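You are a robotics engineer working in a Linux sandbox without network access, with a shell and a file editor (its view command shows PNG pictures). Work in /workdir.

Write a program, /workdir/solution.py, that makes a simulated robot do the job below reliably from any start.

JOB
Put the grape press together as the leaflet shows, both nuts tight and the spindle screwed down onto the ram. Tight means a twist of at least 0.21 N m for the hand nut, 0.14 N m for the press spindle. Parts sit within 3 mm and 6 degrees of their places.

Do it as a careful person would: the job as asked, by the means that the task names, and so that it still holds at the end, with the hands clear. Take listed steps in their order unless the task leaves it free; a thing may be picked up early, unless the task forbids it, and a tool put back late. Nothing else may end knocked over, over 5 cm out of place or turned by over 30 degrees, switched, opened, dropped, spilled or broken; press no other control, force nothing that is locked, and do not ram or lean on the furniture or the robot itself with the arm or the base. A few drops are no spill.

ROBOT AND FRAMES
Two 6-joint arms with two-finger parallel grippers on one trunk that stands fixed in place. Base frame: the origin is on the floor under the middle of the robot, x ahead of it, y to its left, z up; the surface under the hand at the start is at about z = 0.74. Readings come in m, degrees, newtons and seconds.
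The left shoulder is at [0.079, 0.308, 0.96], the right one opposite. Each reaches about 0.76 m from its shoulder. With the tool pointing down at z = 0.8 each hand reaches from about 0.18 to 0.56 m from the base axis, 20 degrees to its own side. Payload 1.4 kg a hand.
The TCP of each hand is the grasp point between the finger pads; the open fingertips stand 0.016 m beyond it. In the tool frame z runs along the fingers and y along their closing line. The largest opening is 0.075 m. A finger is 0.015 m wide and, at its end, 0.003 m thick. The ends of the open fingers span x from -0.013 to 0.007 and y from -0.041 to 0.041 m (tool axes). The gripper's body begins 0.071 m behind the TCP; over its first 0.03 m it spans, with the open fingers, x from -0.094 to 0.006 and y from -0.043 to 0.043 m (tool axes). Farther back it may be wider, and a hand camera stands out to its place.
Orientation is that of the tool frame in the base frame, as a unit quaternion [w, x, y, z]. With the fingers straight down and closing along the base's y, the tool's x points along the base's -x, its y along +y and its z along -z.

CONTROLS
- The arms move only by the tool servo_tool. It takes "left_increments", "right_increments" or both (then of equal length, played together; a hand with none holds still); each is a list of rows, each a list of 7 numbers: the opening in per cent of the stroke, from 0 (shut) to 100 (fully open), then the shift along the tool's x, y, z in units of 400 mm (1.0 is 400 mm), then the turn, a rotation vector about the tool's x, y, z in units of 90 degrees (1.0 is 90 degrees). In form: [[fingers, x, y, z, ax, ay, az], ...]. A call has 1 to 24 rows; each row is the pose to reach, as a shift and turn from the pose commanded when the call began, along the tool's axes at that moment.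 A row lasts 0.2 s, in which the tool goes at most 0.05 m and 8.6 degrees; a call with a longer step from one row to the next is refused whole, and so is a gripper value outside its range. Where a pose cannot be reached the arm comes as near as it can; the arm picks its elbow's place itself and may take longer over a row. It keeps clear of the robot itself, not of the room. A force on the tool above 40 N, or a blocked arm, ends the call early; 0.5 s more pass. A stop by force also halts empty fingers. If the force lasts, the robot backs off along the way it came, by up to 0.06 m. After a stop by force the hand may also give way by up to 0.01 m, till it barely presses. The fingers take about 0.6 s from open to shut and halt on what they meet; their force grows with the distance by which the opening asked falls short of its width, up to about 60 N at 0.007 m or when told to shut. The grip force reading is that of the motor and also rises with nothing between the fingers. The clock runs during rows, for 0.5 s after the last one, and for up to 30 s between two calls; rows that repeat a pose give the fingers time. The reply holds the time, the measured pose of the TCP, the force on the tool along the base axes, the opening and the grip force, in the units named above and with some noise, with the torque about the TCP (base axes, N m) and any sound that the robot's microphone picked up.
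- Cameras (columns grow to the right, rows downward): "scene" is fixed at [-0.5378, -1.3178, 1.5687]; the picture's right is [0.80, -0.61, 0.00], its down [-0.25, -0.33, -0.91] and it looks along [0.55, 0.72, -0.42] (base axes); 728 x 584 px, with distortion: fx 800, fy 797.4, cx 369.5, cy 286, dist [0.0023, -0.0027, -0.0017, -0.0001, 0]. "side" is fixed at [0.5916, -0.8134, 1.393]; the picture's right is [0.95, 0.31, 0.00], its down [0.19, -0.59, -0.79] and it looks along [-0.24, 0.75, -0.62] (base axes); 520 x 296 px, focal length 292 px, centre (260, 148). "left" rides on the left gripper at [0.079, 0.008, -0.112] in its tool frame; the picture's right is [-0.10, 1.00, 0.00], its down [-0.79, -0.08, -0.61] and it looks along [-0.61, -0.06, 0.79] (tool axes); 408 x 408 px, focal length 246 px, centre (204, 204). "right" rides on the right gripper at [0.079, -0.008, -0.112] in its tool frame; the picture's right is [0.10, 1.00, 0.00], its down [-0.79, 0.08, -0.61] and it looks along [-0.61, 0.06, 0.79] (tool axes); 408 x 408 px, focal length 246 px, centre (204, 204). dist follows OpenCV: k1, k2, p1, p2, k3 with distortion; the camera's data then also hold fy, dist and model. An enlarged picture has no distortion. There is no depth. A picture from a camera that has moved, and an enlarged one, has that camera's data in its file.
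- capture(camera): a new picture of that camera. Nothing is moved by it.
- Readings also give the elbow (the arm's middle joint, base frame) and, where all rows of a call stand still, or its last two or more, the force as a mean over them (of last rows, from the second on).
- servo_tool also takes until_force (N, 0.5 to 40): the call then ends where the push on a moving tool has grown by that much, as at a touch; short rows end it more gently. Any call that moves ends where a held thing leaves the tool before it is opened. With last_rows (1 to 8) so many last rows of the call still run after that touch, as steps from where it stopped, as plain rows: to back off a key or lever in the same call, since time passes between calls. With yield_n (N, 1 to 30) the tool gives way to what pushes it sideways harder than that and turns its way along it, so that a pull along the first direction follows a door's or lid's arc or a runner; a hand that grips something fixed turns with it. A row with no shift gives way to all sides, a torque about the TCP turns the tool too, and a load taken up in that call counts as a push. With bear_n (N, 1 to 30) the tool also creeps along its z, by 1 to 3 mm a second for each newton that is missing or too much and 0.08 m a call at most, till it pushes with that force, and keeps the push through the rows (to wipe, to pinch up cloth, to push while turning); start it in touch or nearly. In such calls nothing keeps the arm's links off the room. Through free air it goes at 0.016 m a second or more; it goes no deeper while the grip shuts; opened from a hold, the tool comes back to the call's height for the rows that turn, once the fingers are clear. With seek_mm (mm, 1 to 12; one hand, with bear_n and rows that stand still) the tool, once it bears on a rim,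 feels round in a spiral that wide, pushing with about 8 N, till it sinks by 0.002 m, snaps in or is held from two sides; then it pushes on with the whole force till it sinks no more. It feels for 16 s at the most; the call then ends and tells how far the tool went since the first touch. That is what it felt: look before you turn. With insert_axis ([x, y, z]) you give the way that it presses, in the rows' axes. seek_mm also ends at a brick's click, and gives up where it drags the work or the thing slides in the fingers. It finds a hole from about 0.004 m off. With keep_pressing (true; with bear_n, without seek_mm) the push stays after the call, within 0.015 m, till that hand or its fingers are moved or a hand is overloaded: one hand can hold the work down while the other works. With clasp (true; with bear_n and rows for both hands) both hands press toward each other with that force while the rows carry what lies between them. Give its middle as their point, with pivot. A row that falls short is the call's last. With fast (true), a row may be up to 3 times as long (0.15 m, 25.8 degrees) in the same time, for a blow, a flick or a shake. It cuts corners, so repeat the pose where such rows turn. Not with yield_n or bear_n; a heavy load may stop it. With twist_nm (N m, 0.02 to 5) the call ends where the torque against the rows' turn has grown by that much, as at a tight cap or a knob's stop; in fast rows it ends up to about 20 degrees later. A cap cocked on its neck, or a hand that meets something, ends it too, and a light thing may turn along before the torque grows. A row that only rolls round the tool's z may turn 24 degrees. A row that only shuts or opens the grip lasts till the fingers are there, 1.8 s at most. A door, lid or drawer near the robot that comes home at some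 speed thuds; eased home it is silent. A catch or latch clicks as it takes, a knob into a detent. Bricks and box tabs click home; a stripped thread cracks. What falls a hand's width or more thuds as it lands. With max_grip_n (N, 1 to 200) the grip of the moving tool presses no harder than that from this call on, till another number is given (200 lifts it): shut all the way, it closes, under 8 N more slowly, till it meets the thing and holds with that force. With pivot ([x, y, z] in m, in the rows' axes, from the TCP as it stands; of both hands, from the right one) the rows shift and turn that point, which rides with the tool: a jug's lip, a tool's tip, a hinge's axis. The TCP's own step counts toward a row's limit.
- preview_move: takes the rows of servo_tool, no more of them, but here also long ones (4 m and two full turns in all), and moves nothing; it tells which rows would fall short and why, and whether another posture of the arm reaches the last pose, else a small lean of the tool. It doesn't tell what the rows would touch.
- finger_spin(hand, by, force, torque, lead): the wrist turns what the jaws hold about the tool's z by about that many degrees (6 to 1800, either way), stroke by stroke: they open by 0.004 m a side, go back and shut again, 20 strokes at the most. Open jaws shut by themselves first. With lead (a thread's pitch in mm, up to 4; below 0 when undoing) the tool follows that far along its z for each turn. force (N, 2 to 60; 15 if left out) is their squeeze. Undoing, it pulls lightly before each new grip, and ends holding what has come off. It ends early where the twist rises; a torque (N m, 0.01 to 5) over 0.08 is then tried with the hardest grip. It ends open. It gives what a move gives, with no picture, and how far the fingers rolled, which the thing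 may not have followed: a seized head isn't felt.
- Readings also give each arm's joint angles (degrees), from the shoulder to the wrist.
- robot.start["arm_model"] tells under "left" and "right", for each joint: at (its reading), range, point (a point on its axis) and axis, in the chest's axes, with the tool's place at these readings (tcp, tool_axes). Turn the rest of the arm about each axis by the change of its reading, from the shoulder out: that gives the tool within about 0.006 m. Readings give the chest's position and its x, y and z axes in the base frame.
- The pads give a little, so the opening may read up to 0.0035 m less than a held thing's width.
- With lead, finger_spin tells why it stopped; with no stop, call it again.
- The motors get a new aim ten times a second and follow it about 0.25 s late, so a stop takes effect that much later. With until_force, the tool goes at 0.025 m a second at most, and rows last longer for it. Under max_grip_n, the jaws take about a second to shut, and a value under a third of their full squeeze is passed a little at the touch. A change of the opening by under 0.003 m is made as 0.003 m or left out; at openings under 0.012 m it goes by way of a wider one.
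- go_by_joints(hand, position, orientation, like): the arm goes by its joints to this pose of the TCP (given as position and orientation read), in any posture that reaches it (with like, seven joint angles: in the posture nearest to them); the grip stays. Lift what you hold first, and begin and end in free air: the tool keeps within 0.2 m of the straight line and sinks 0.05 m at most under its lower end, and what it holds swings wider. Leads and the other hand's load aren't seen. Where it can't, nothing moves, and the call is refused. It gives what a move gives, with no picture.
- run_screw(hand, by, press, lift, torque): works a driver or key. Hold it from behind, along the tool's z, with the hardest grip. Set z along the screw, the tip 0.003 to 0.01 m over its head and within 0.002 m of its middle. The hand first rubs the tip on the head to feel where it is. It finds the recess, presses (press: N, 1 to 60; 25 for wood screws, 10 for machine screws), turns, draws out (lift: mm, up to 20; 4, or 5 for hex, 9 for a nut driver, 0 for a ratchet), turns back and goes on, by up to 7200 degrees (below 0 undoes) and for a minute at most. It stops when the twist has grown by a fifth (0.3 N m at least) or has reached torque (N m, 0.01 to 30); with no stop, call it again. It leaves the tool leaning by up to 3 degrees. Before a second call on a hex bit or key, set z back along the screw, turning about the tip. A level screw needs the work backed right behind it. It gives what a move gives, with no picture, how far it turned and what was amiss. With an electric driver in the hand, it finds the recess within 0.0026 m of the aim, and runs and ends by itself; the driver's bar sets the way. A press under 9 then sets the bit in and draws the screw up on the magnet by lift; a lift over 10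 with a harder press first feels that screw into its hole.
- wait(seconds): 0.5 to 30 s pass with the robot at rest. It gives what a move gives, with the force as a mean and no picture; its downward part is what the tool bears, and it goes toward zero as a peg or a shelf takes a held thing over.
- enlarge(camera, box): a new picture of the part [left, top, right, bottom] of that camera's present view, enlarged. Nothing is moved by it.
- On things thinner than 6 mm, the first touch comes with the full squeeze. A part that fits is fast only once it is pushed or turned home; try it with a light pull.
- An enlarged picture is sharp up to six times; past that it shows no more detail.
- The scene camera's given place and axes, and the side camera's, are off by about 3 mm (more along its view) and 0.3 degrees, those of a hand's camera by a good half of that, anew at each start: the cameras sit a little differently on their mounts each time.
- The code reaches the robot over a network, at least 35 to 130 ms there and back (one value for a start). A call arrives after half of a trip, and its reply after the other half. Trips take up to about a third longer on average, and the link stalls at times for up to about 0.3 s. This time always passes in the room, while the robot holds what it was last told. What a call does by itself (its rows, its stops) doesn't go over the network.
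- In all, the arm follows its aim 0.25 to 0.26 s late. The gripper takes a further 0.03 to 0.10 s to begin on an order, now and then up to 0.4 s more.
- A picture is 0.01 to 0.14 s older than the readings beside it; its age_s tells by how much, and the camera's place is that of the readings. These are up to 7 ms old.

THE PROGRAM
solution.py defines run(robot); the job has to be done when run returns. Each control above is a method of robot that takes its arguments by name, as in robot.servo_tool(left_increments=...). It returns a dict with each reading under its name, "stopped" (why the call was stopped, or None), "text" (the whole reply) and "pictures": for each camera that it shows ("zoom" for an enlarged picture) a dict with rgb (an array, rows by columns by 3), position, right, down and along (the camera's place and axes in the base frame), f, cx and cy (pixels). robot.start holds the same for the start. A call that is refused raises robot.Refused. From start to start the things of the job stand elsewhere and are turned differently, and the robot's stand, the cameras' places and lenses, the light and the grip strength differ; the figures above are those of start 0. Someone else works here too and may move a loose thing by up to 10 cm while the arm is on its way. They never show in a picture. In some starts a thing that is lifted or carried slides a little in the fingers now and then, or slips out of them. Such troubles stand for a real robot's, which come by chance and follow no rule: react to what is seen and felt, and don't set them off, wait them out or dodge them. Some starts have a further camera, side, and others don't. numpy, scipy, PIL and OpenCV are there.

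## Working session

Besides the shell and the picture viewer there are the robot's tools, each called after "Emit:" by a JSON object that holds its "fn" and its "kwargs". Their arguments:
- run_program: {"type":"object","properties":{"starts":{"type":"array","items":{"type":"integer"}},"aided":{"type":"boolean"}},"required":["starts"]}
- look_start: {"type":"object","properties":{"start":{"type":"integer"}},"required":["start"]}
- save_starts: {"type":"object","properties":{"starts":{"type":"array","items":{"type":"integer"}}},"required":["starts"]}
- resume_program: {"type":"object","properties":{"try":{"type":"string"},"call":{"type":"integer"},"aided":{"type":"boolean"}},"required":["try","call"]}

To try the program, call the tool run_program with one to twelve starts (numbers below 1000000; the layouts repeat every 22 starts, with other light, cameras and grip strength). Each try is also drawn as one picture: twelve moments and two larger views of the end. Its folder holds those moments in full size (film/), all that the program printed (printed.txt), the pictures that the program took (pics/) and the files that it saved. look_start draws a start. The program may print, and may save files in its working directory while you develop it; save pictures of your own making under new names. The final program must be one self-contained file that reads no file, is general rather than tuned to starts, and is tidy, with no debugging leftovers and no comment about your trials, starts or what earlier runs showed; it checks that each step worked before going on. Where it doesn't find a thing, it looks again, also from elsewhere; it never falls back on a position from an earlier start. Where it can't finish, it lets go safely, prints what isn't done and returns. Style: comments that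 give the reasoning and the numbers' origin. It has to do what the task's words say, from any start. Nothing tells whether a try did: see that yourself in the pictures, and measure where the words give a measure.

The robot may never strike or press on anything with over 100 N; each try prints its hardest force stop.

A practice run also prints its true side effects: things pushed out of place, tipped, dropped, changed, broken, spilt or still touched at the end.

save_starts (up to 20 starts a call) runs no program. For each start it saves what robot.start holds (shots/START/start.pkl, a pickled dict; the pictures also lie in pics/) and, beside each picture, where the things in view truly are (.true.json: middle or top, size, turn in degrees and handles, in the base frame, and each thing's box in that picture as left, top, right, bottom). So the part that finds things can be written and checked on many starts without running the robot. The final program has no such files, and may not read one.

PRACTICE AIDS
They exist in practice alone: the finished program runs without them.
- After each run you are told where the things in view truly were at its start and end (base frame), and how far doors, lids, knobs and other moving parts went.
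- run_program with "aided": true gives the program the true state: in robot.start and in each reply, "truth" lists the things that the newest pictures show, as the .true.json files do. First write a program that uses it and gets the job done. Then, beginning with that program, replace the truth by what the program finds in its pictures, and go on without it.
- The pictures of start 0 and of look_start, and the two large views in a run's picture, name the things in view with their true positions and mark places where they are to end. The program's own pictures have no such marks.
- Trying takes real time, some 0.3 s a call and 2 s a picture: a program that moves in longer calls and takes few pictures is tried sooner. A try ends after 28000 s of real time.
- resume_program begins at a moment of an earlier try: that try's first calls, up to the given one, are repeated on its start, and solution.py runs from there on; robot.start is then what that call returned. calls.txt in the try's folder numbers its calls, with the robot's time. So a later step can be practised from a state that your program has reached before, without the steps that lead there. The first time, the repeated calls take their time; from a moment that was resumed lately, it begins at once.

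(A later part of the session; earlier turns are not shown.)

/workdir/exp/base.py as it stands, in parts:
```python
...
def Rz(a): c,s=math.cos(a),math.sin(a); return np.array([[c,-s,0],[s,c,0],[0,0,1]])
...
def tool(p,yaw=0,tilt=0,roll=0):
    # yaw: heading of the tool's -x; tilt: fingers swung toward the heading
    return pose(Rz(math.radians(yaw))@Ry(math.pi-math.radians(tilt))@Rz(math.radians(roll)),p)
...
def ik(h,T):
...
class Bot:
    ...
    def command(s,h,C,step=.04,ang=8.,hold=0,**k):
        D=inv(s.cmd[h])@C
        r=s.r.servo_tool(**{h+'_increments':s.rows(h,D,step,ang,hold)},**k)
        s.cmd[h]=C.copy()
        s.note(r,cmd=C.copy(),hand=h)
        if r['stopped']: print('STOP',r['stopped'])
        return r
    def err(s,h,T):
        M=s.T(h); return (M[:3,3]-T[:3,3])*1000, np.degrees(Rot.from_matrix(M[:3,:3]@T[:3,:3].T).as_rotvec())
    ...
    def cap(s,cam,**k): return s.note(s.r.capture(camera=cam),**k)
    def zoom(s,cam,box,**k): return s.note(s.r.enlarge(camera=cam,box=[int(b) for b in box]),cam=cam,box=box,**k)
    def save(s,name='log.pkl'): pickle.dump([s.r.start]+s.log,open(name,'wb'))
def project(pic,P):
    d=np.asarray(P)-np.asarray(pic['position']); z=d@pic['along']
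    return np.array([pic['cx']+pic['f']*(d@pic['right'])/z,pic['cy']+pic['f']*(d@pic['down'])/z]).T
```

```bash
cd /workdir; ls runs; cat runs/*$(ls runs | tail -1)/printed.txt | head -60; ls runs/$(ls runs | tail -1) runs/$(ls runs | tail -1)/pics | grep -v json | tr '\n' ' '
```

```text
002_start0
004_start0
left [22.4  6.5 90.8 82.5 -0.6 22.3] [22.3918  6.4702 90.8321 82.4794 -0.5298 22.3929] [0.294  0.4164 1.0104]
right [25.8  6.8 91.9 81.2 -0.4 25.6] [25.7959  6.7501 91.9981 81.2061 -0.3595 25.5669] [ 0.2882 -0.1673  1.0042]
left [0.45, 0.33, 0.95] 0 0 [ 3.9542 38.3704 60.0857 81.5439  0.      3.9542] [0.  5.4 4.5] [ 0.2292 -0.4584  0.2292] [-2.5, -0.1, -0.4] [] 1.6
left [0.5, 0.33, 0.9] 0 10 [ 3.7768 40.3551 67.2441 62.4221  0.6554  3.7196] [3.8 5.2 7. ] [ 0.551  -1.0219  0.2784] [-0.4, -0.6, -0.1] [] 2.7
left [0.36, 0.27, 0.84] 0 -10 [-4.6081 32.3419 98.2954 59.331   0.7993 -4.5384] [ 0.   2.9 -2.8] [0.2383 0.4407 0.0942] [2.2, 1.1, -0.2] [] 4.6
left [0.36, 0.27, 0.98] 0 0 [-4.9841 16.0869 86.166  77.7471 -0.     -4.9841] [-4.   0.  -6.5] [-0.3438  0.9167 -0.    ] [-0.3, 0.7, -0.7] [] 6.2
AttributeError: 'NoneType' object has no attribute 'degrees'

The above exception was the direct cause of the following exception:

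Traceback (most recent call last):
  File "solution.py", line 88, in run
    look('left',[.45,.06,.98],-30,0,[Z])
    ~~~~^^^^^^^^^^^^^^^^^^^^^^^^^^^^^^^^
  File "solution.py", line 80, in look
    t=time.time(); r=b.command(h,T); print(h,p,yaw,tilt,np.degrees(q),*b.err(h,T),r[h+'_ft_force'],list(r['pictures']),r['time_s'])
                                                        ~~~~~~~~~~^^^
TypeError: loop of ufunc does not support argument 0 of type NoneType which has no callable degrees method
runs/004_start0: calls.txt film film.png pics printed.txt solution.py  runs/004_start0/pics: 000_left.png 000_right.png 000_scene.png 000_side.png 002_left.png 004_left.png 005_zoom.png 006_zoom.png 008_left.png 009_zoom.png 012_left.png 
```

```bash
cd /workdir; cat > exp/e1.py <<'E'
def run(robot):
    b=Bot(robot)
    def look(h,p,yaw=0,tilt=0,zs=()):
        T=tool(p,yaw,tilt); q=ik(h,T)
        if q is None: print('no',p); return
        r=b.command(h,T); print(len(b.log),h,p,yaw,tilt,np.degrees(q).round(0),*b.err(h,T),r[h+'_ft_force'])
        b.cap(h)
        for z in zs: b.zoom(h,z)
    Z=[104,104,304,304]
    look('left',[.36,.30,1.0],0,0)
    look('left',[.42,.10,.97],-30,15,[Z])
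    look('left',[.46,.06,.96],-30,25,[Z])
    look('left',[.36,.40,1.0],0,0)
    look('right',[.52,-.14,.98],0,45,[Z,[104,154,204,254],[204,154,304,254]])
    look('right',[.46,-.38,.88],0,0,[Z])
    look('right',[.49,-.40,.82],0,0,[Z])
    look('right',[.3,-.18,.90],0,0)
    b.save()
E
cat exp/base.py exp/e1.py > solution.py
cat > mont.py <<'E'
#!/usr/bin/env python3
import sys,cv2,numpy as np,os
out,cols,size=sys.argv[1],int(sys.argv[2]),int(sys.argv[3])
ims=[]
for f in sys.argv[4:]:
    i=cv2.imread(f); s=size/max(i.shape[:2]); i=cv2.resize(i,None,fx=s,fy=s,interpolation=cv2.INTER_CUBIC if s>1 else cv2.INTER_AREA)
    cv2.putText(i,os.path.basename(f)[:-4],(3,13),0,.45,(0,255,255),1); ims.append(i)
H=max(i.shape[0] for i in ims)
ims=[cv2.copyMakeBorder(i,0,H-i.shape[0],0,size-i.shape[1],0) for i in ims]
while len(ims)%cols: ims.append(ims[0]*0)
cv2.imwrite(out,np.vstack([np.hstack(ims[i:i+cols]) for i in range(0,len(ims),cols)]))
E
chmod +x mont.py; ./mont.py mine/m.png 3 520 runs/004_start0/pics/0{02_left,04_left,05_zoom,06_zoom,08_left,09_zoom}.png
```

```text
(no output)
```

Emit:
{"fn": "run_program", "kwargs": {"starts": [0], "aided": true}}

```text
start 0: the program ran to its end; ended at 15 s after 23 calls; force stops 0; side effects: none; picture: runs/005_start0/film.png
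truly, at the start (base frame, m): press pan middle [0.465, 0.045, 0.825], turned -95.0 degrees; strainer dish middle [0.306, 0.262, 0.748], turned 113.0 degrees; basket half middle [0.606, 0.268, 0.782], turned 91.0 degrees; basket half middle [0.525, 0.382, 0.782], turned -82.0 degrees; brass staple middle [0.595, -0.315, 0.759], turned 69.0 degrees; spacer tube middle [0.31, 0.405, 0.812], turned -91.0 degrees; brass staple middle [0.5, -0.406, 0.759], turned -59.0 degrees; spacer tube middle [0.38, 0.404, 0.812], turned -91.0 degrees; press ram middle [0.425, -0.258, 0.79], turned -30.0 degrees; crossbar middle [0.26, -0.173, 0.751], turned 88.0 degrees; hand nut middle [0.432, -0.363, 0.749], turned -130.0 degrees; hand nut middle [0.32, -0.278, 0.749], turned -118.0 degrees; press spindle middle [0.426, -0.438, 0.757], turned 75.0 degrees; spacer holder middle [0.345, 0.405, 0.765], turned -91.0 degrees; press parts holder middle [0.545, -0.22, 0.76], turned -90.0 degrees
truly, at the end (base frame, m): press pan middle [0.465, 0.045, 0.825], turned -95.0 degrees; strainer dish middle [0.306, 0.262, 0.748], turned 113.0 degrees; basket half middle [0.606, 0.268, 0.782], turned 91.0 degrees; basket half middle [0.525, 0.382, 0.782], turned -82.0 degrees; brass staple middle [0.595, -0.315, 0.759], turned 69.0 degrees; spacer tube middle [0.31, 0.405, 0.812], turned -91.0 degrees; brass staple middle [0.5, -0.406, 0.759], turned -59.0 degrees; spacer tube middle [0.38, 0.404, 0.812], turned -91.0 degrees; press ram middle [0.414, -0.24, 0.79], turned -40.0 degrees; crossbar middle [0.26, -0.173, 0.751], turned 88.0 degrees; hand nut middle [0.432, -0.363, 0.749], turned -130.0 degrees; hand nut middle [0.32, -0.278, 0.749], turned -118.0 degrees; press spindle middle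 [0.426, -0.438, 0.757], turned 75.0 degrees; spacer holder middle [0.345, 0.405, 0.765], turned -91.0 degrees; press parts holder middle [0.545, -0.22, 0.76], turned -90.0 degrees; press leaflet middle [0.732, -0.046, 0.873], turned -101.0 degrees
1 left [0.36, 0.3, 1.0] 0 0 [ 0. 16. 82. 82. -0.  0.] [-0.5  4.9  2.2] [ 0.1146 -0.3438  0.1146] [-1.7, 0.0, -0.5]
3 left [0.42, 0.1, 0.97] -30 15 [-29.  27.  72.  65.   0.   1.] [-0.5  4.   0.7] [-0.1189  0.4149  0.6252] [-2.3, 0.5, -1.8]
6 left [0.46, 0.06, 0.96] -30 25 [-31.  30.  72.  53.  -0.  -1.] [-1.5  2.7  4. ] [-0.1519  0.1632 -0.1973] [-2.0, 2.4, -0.4]
9 left [0.36, 0.4, 1.0] 0 0 [16. 19. 77. 83.  0. 16.] [-2.3 -2.5  4.3] [-0.2292 -0.3438 -0.    ] [-2.6, 0.0, -1.3]
11 right [0.52, -0.14, 0.98] 0 45 [23. 19. 91. 28. 16. 17.] [-2.4  4.8  6.9] [ 0.7409 -0.0282  0.3069] [0.8, 0.6, 0.7]
16 right [0.46, -0.38, 0.88] 0 0 [-10.  43.  68.  69.  -0. -10.] [1.5 4.7 1.9] [ 0.     -0.4584 -0.3438] [-0.7, 0.4, -0.8]
19 right [0.49, -0.4, 0.82] 0 0 [-12.  55.  60.  65.  -0. -12.] [-2.4  3.5  5. ] [ 0.1146  0.1146 -0.2292] [-2.9, 0.8, 0.3]
22 right [0.3, -0.18, 0.9] 0 0 [ 23.  11. 111.  58.   0.  23.] [1.1 2.7 0.7] [ 0.3438 -0.2292  0.2292] [1.5, 1.6, 0.2]
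```

View /workdir/mine/m.png

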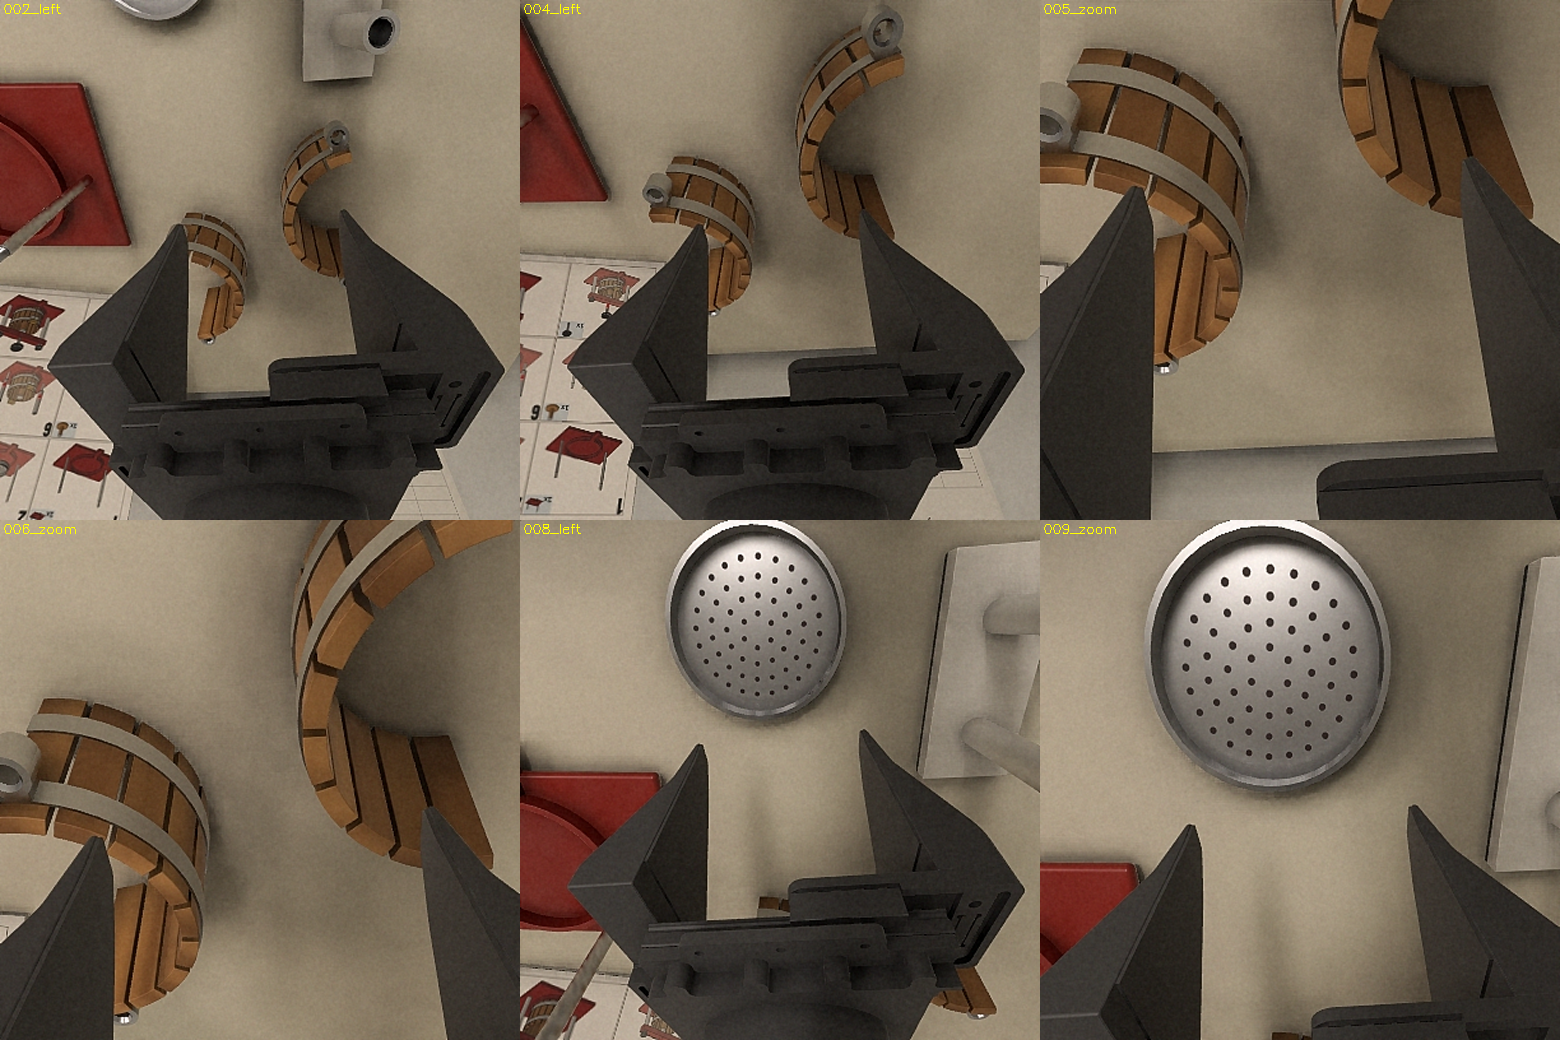

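```bash
cd /workdir; ls runs/005_start0/pics | grep png | tr '\n' ' '; ./mont.py mine/m.png 3 520 runs/005_start0/pics/0{04_left,07_left,08_zoom,12_right,13_zoom,14_zoom,17_right,20_right,23_right}.png
```

```text
000_left.png 000_right.png 000_scene.png 000_side.png 002_left.png 004_left.png 005_zoom.png 007_left.png 008_zoom.png 011_left.png 013_right.png 014_zoom.png 015_zoom.png 016_zoom.png 018_right.png 019_zoom.png 022_right.png 023_zoom.png 025_right.png [ WARN:0@0.021] global loadsave.cpp:275 findDecoder imread_('runs/005_start0/pics/012_right.png'): can't open/read file: check file path/integrity
Traceback (most recent call last):
  File "/workdir/./mont.py", line 6, in <module>
    i=cv2.imread(f); s=size/max(i.shape[:2]); i=cv2.resize(i,None,fx=s,fy=s,interpolation=cv2.INTER_CUBIC if s>1 else cv2.INTER_AREA)
                                ^^^^^^^
AttributeError: 'NoneType' object has no attribute 'shape'
```

View /workdir/mine/m.png

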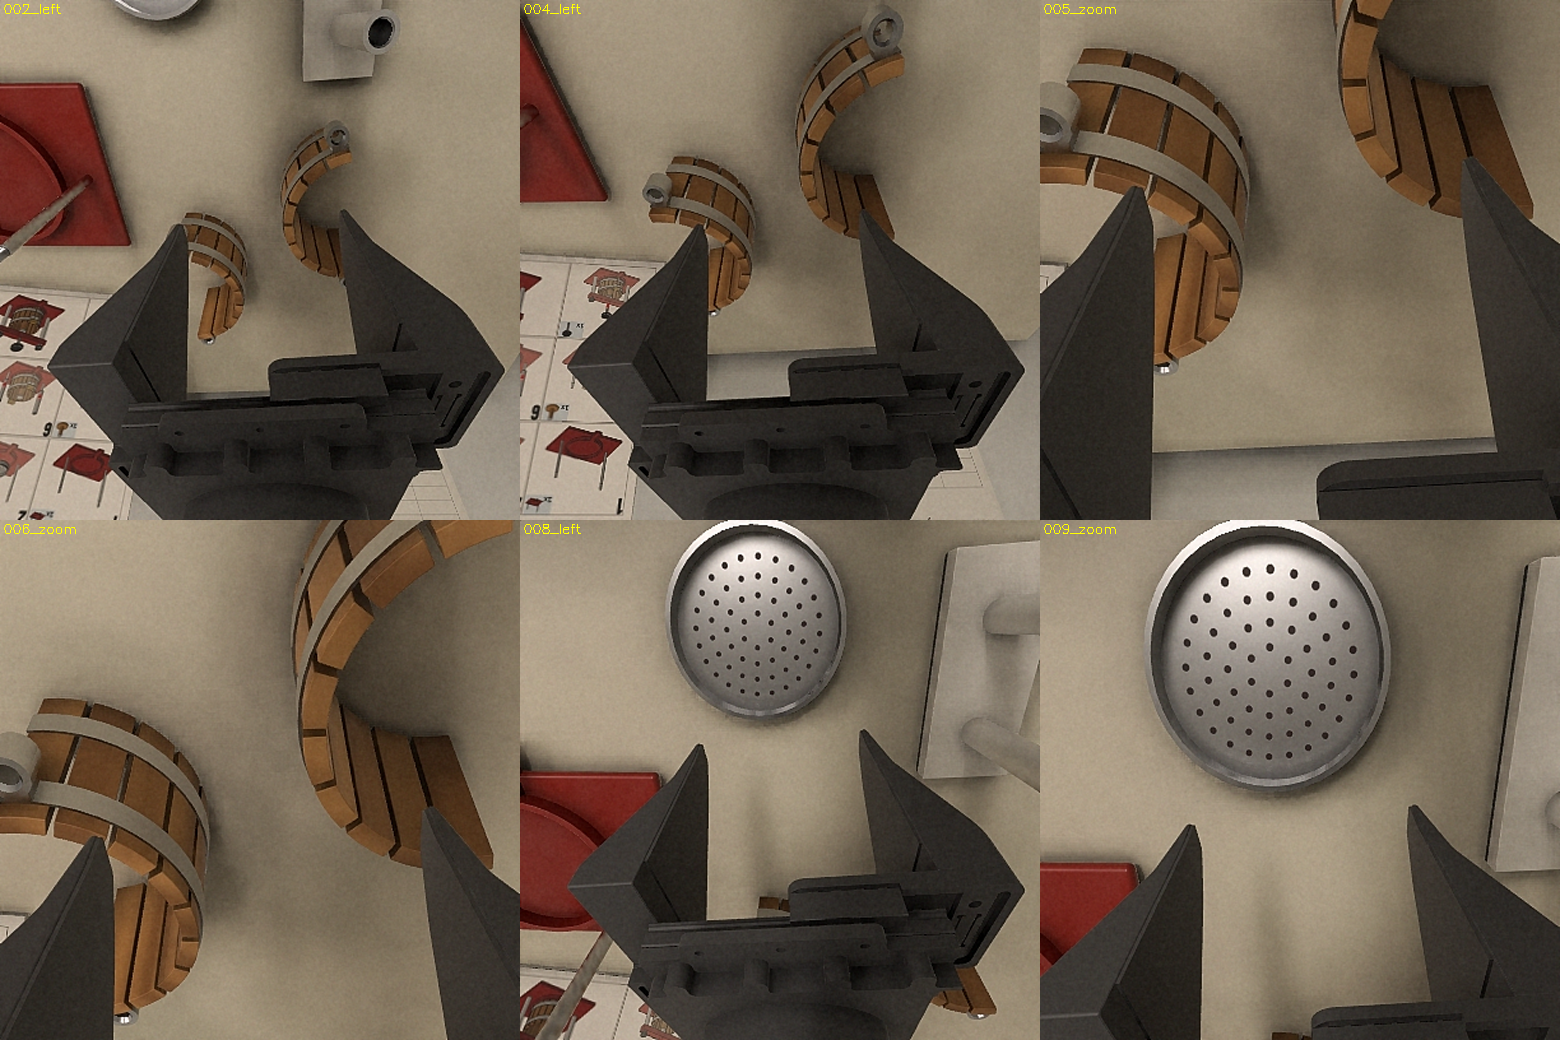

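```bash
cd /workdir; ./mont.py mine/m.png 3 480 runs/005_start0/pics/0{04_left,07_left,13_right,14_zoom,15_zoom,16_zoom,19_zoom,22_right,25_right}.png; ls runs/005_start0
```

```text
calls.txt
film
film.png
log.pkl
pics
printed.txt
solution.py
```

View /workdir/mine/m.png

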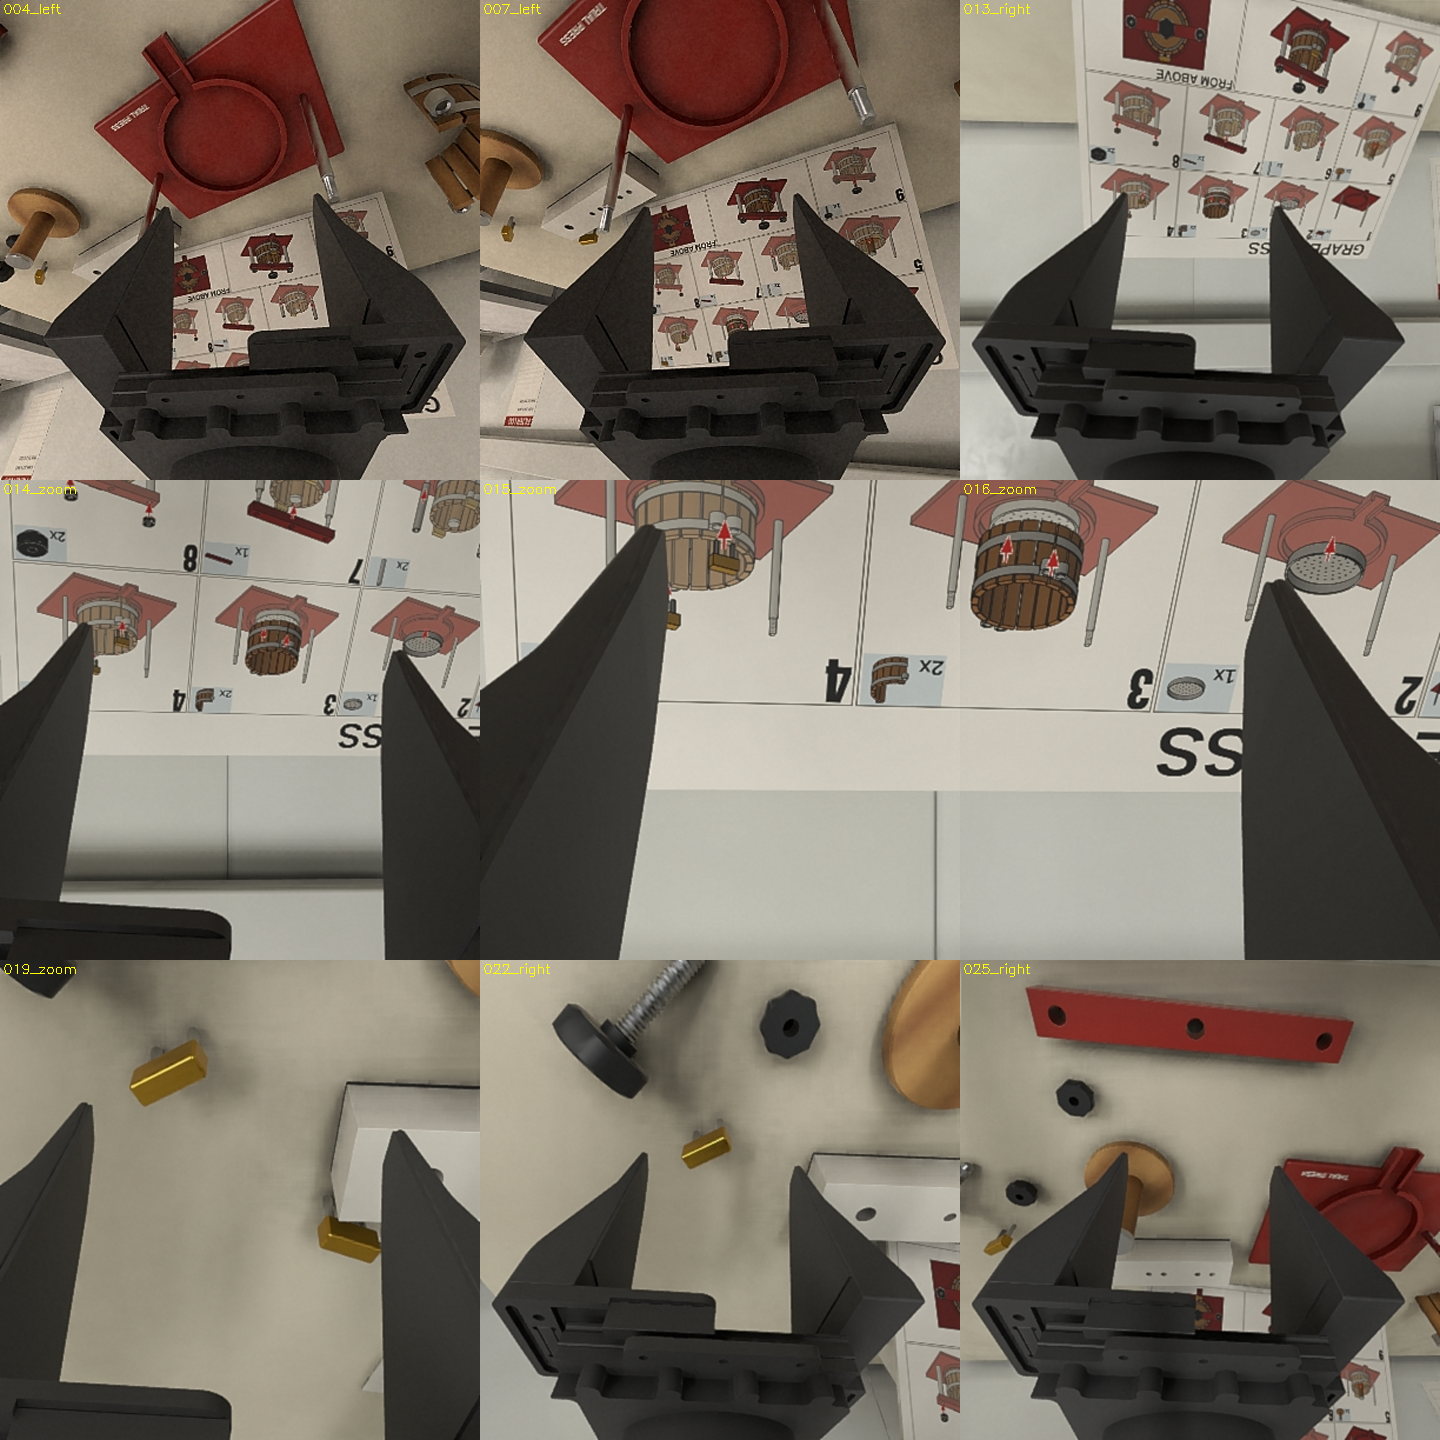

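```bash
cd /workdir; cat > exp/e2.py <<'E'
def run(robot):
    b=Bot(robot)
    for cam in ('scene','side'):
        pic=robot.start['pictures'][cam]; H,W=pic['rgb'].shape[:2]
        for t in robot.start['truth']:
            if t['name'] in('spacer tube',): continue
            if cam=='side' and t['name'] not in ('press pan','basket half','strainer dish','crossbar'): continue
            c=np.array(t['centre']); s=np.array(t['size']); 
            if t['name']=='spacer holder': s[2]=.13;c[2]=.805
            P=np.array([c+Rz(math.radians(t['yaw']))@(s*[i,j,k]/2) for i in(-1,1) for j in(-1,1) for k in (-1,1)])
            uv=project(pic,P); m=(uv.min(0)+uv.max(0))/2; e=uv.max(0)-uv.min(0)
            w=max(e[0]*1.05,e[1]*1.05*W/H,W/6); h=w*H/W
            l=min(max(m[0]-w/2,0),W-w); tp=min(max(m[1]-h/2,0),H-h)
            b.zoom(cam,[l,tp,l+w,tp+h],thing=t); print(len(b.log),cam,t['name'],end='; ')
    b.save()
E
cat exp/base.py exp/e2.py > solution.py
```

```text
(no output)
```

Emit:
{"fn": "run_program", "kwargs": {"starts": [9,25,2], "aided": true}}

```text
start 9: the program ran to its end; ended at 1 s after 18 calls; force stops 0; side effects: none; picture: runs/006_start9/film.png
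truly, at the start (base frame, m): press pan middle [0.489, 0.253, 0.825], turned 0.0 degrees; strainer dish middle [0.285, 0.413, 0.748], turned 74.0 degrees; basket half middle [0.487, 0.407, 0.782], turned 91.0 degrees; basket half middle [0.502, 0.596, 0.782], turned -12.0 degrees; brass staple middle [0.6, -0.143, 0.759], turned -27.0 degrees; spacer tube middle [0.306, 0.565, 0.812], turned -88.0 degrees; brass staple middle [0.46, 0.039, 0.759], turned 18.0 degrees; spacer tube middle [0.376, 0.568, 0.812], turned -88.0 degrees; press ram middle [0.41, -0.1, 0.79], turned 50.0 degrees; crossbar middle [0.314, 0.149, 0.751], turned -90.0 degrees; hand nut middle [0.286, -0.285, 0.749], turned 141.0 degrees; hand nut middle [0.532, 0.088, 0.749], turned -2.0 degrees; press spindle middle [0.618, 0.092, 0.757], turned 129.0 degrees; spacer holder middle [0.341, 0.566, 0.765], turned -88.0 degrees; press parts holder middle [0.545, -0.07, 0.76], turned -90.0 degrees
truly, at the end (base frame, m): press pan middle [0.489, 0.253, 0.825], turned 0.0 degrees; strainer dish middle [0.285, 0.413, 0.748], turned 74.0 degrees; basket half middle [0.487, 0.407, 0.782], turned 91.0 degrees; basket half middle [0.502, 0.596, 0.782], turned -12.0 degrees; brass staple middle [0.6, -0.143, 0.759], turned -27.0 degrees; spacer tube middle [0.306, 0.565, 0.812], turned -88.0 degrees; brass staple middle [0.46, 0.039, 0.759], turned 18.0 degrees; spacer tube middle [0.376, 0.568, 0.812], turned -88.0 degrees; press ram middle [0.41, -0.1, 0.79], turned 50.0 degrees; crossbar middle [0.314, 0.149, 0.751], turned -90.0 degrees; hand nut middle [0.286, -0.285, 0.749], turned 141.0 degrees; hand nut middle [0.532, 0.088, 0.749], turned -2.0 degrees; press spindle middle [0.618, 0.092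, 0.757], turned 129.0 degrees; spacer holder middle [0.341, 0.566, 0.765], turned -88.0 degrees; press parts holder middle [0.545, -0.07, 0.76], turned -90.0 degrees
1 scene press pan; 2 scene strainer dish; 3 scene basket half; 4 scene basket half; 5 scene brass staple; 6 scene brass staple; 7 scene press ram; 8 scene crossbar; 9 scene hand nut; 10 scene hand nut; 11 scene press spindle; 12 scene spacer holder; 13 scene press parts holder; 14 side press pan; 15 side strainer dish; 16 side basket half; 17 side basket half; 18 side crossbar;

start 25: the program ran to its end; ended at 1 s after 17 calls; force stops 0; side effects: none; picture: runs/006_start25/film.png
truly, at the start (base frame, m): press pan middle [0.501, 0.13, 0.825], turned -90.0 degrees; strainer dish middle [0.386, 0.334, 0.748], turned -80.0 degrees; basket half middle [0.631, 0.351, 0.782], turned 114.0 degrees; basket half middle [0.637, 0.526, 0.782], turned -143.0 degrees; brass staple middle [0.631, 0.231, 0.759], turned -98.0 degrees; spacer tube middle [0.343, 0.497, 0.812], turned -113.0 degrees; brass staple middle [0.584, -0.328, 0.759], turned 93.0 degrees; spacer tube middle [0.407, 0.47, 0.812], turned -113.0 degrees; press ram middle [0.49, -0.07, 0.79], turned -92.0 degrees; crossbar middle [0.333, 0.095, 0.751], turned 74.0 degrees; hand nut middle [0.364, -0.175, 0.749], turned 170.0 degrees; hand nut middle [0.312, -0.104, 0.749], turned -55.0 degrees; press spindle middle [0.552, -0.195, 0.781], turned 35.0 degrees; spacer holder middle [0.375, 0.483, 0.765], turned -113.0 degrees
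truly, at the end (base frame, m): press pan middle [0.501, 0.13, 0.825], turned -90.0 degrees; strainer dish middle [0.386, 0.334, 0.748], turned -80.0 degrees; basket half middle [0.631, 0.351, 0.782], turned 114.0 degrees; basket half middle [0.637, 0.526, 0.782], turned -143.0 degrees; brass staple middle [0.631, 0.231, 0.759], turned -98.0 degrees; spacer tube middle [0.343, 0.497, 0.812], turned -113.0 degrees; brass staple middle [0.584, -0.328, 0.759], turned 93.0 degrees; spacer tube middle [0.407, 0.47, 0.812], turned -113.0 degrees; press ram middle [0.49, -0.07, 0.79], turned -92.0 degrees; crossbar middle [0.333, 0.095, 0.751], turned 74.0 degrees; hand nut middle [0.364, -0.175, 0.749], turned 170.0 degrees; hand nut middle [0.312, -0.104, 0.749], turned -55.0 degrees; press spindle middle [0.552, -0.195, 0.781], turned 35.0 degrees; spacer holder middle [0.375, 0.483, 0.765], turned -113.0 degrees
1 scene press pan; 2 scene strainer dish; 3 scene basket half; 4 scene basket half; 5 scene brass staple; 6 scene brass staple; 7 scene press ram; 8 scene crossbar; 9 scene hand nut; 10 scene hand nut; 11 scene press spindle; 12 scene spacer holder; 13 side press pan; 14 side strainer dish; 15 side basket half; 16 side basket half; 17 side crossbar;

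start 2: the program ran to its end; ended at 1 s after 18 calls; force stops 0; side effects: none; picture: runs/006_start2/film.png
truly, at the start (base frame, m): press pan middle [0.551, 0.171, 0.825], turned 174.0 degrees; strainer dish middle [0.402, 0.399, 0.748], turned 86.0 degrees; basket half middle [0.608, 0.452, 0.782], turned -78.0 degrees; basket half middle [0.661, 0.584, 0.782], turned 94.0 degrees; brass staple middle [0.702, -0.055, 0.759], turned -62.0 degrees; spacer tube middle [0.372, 0.582, 0.812], turned -111.0 degrees; brass staple middle [0.596, -0.228, 0.746], turned 170.0 degrees; spacer tube middle [0.437, 0.557, 0.812], turned -111.0 degrees; press ram middle [0.444, -0.02, 0.79], turned -171.0 degrees; crossbar middle [0.327, 0.0, 0.751], turned -100.0 degrees; hand nut middle [0.673, -0.044, 0.749], turned 150.0 degrees; hand nut middle [0.371, -0.207, 0.749], turned 53.0 degrees; press spindle middle [0.451, -0.245, 0.757], turned -140.0 degrees; spacer holder middle [0.404, 0.569, 0.765], turned -111.0 degrees; press parts holder middle [0.576, -0.089, 0.76], turned -82.0 degrees
truly, at the end (base frame, m): press pan middle [0.551, 0.171, 0.825], turned 174.0 degrees; strainer dish middle [0.402, 0.399, 0.748], turned 86.0 degrees; basket half middle [0.608, 0.452, 0.782], turned -78.0 degrees; basket half middle [0.661, 0.584, 0.782], turned 94.0 degrees; brass staple middle [0.702, -0.055, 0.759], turned -62.0 degrees; spacer tube middle [0.372, 0.582, 0.812], turned -111.0 degrees; brass staple middle [0.596, -0.228, 0.746], turned 170.0 degrees; spacer tube middle [0.437, 0.557, 0.812], turned -111.0 degrees; press ram middle [0.444, -0.02, 0.79], turned -171.0 degrees; crossbar middle [0.327, 0.0, 0.751], turned -100.0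 degrees; hand nut middle [0.673, -0.044, 0.749], turned 150.0 degrees; hand nut middle [0.371, -0.207, 0.749], turned 53.0 degrees; press spindle middle [0.451, -0.245, 0.757], turned -140.0 degrees; spacer holder middle [0.404, 0.569, 0.765], turned -111.0 degrees; press parts holder middle [0.576, -0.089, 0.76], turned -82.0 degrees
1 scene press pan; 2 scene strainer dish; 3 scene basket half; 4 scene basket half; 5 scene brass staple; 6 scene brass staple; 7 scene press ram; 8 scene crossbar; 9 scene hand nut; 10 scene hand nut; 11 scene press spindle; 12 scene spacer holder; 13 scene press parts holder; 14 side press pan; 15 side strainer dish; 16 side basket half; 17 side basket half; 18 side crossbar;
```

```bash
ls /workdir/runs
```

```text
002_start0
004_start0
005_start0
006_start2
006_start25
006_start9
```

```bash
cd /workdir; ./mont.py mine/m.png 3 560 runs/006_start9/pics/00{1,2,3,4}_zoom.png runs/006_start9/pics/012_zoom.png runs/006_start2/pics/00{1,3,6,9}_zoom.png runs/006_start2/pics/011_zoom.png runs/006_start25/pics/0{11,06}_zoom.png
```

```text
(no output)
```

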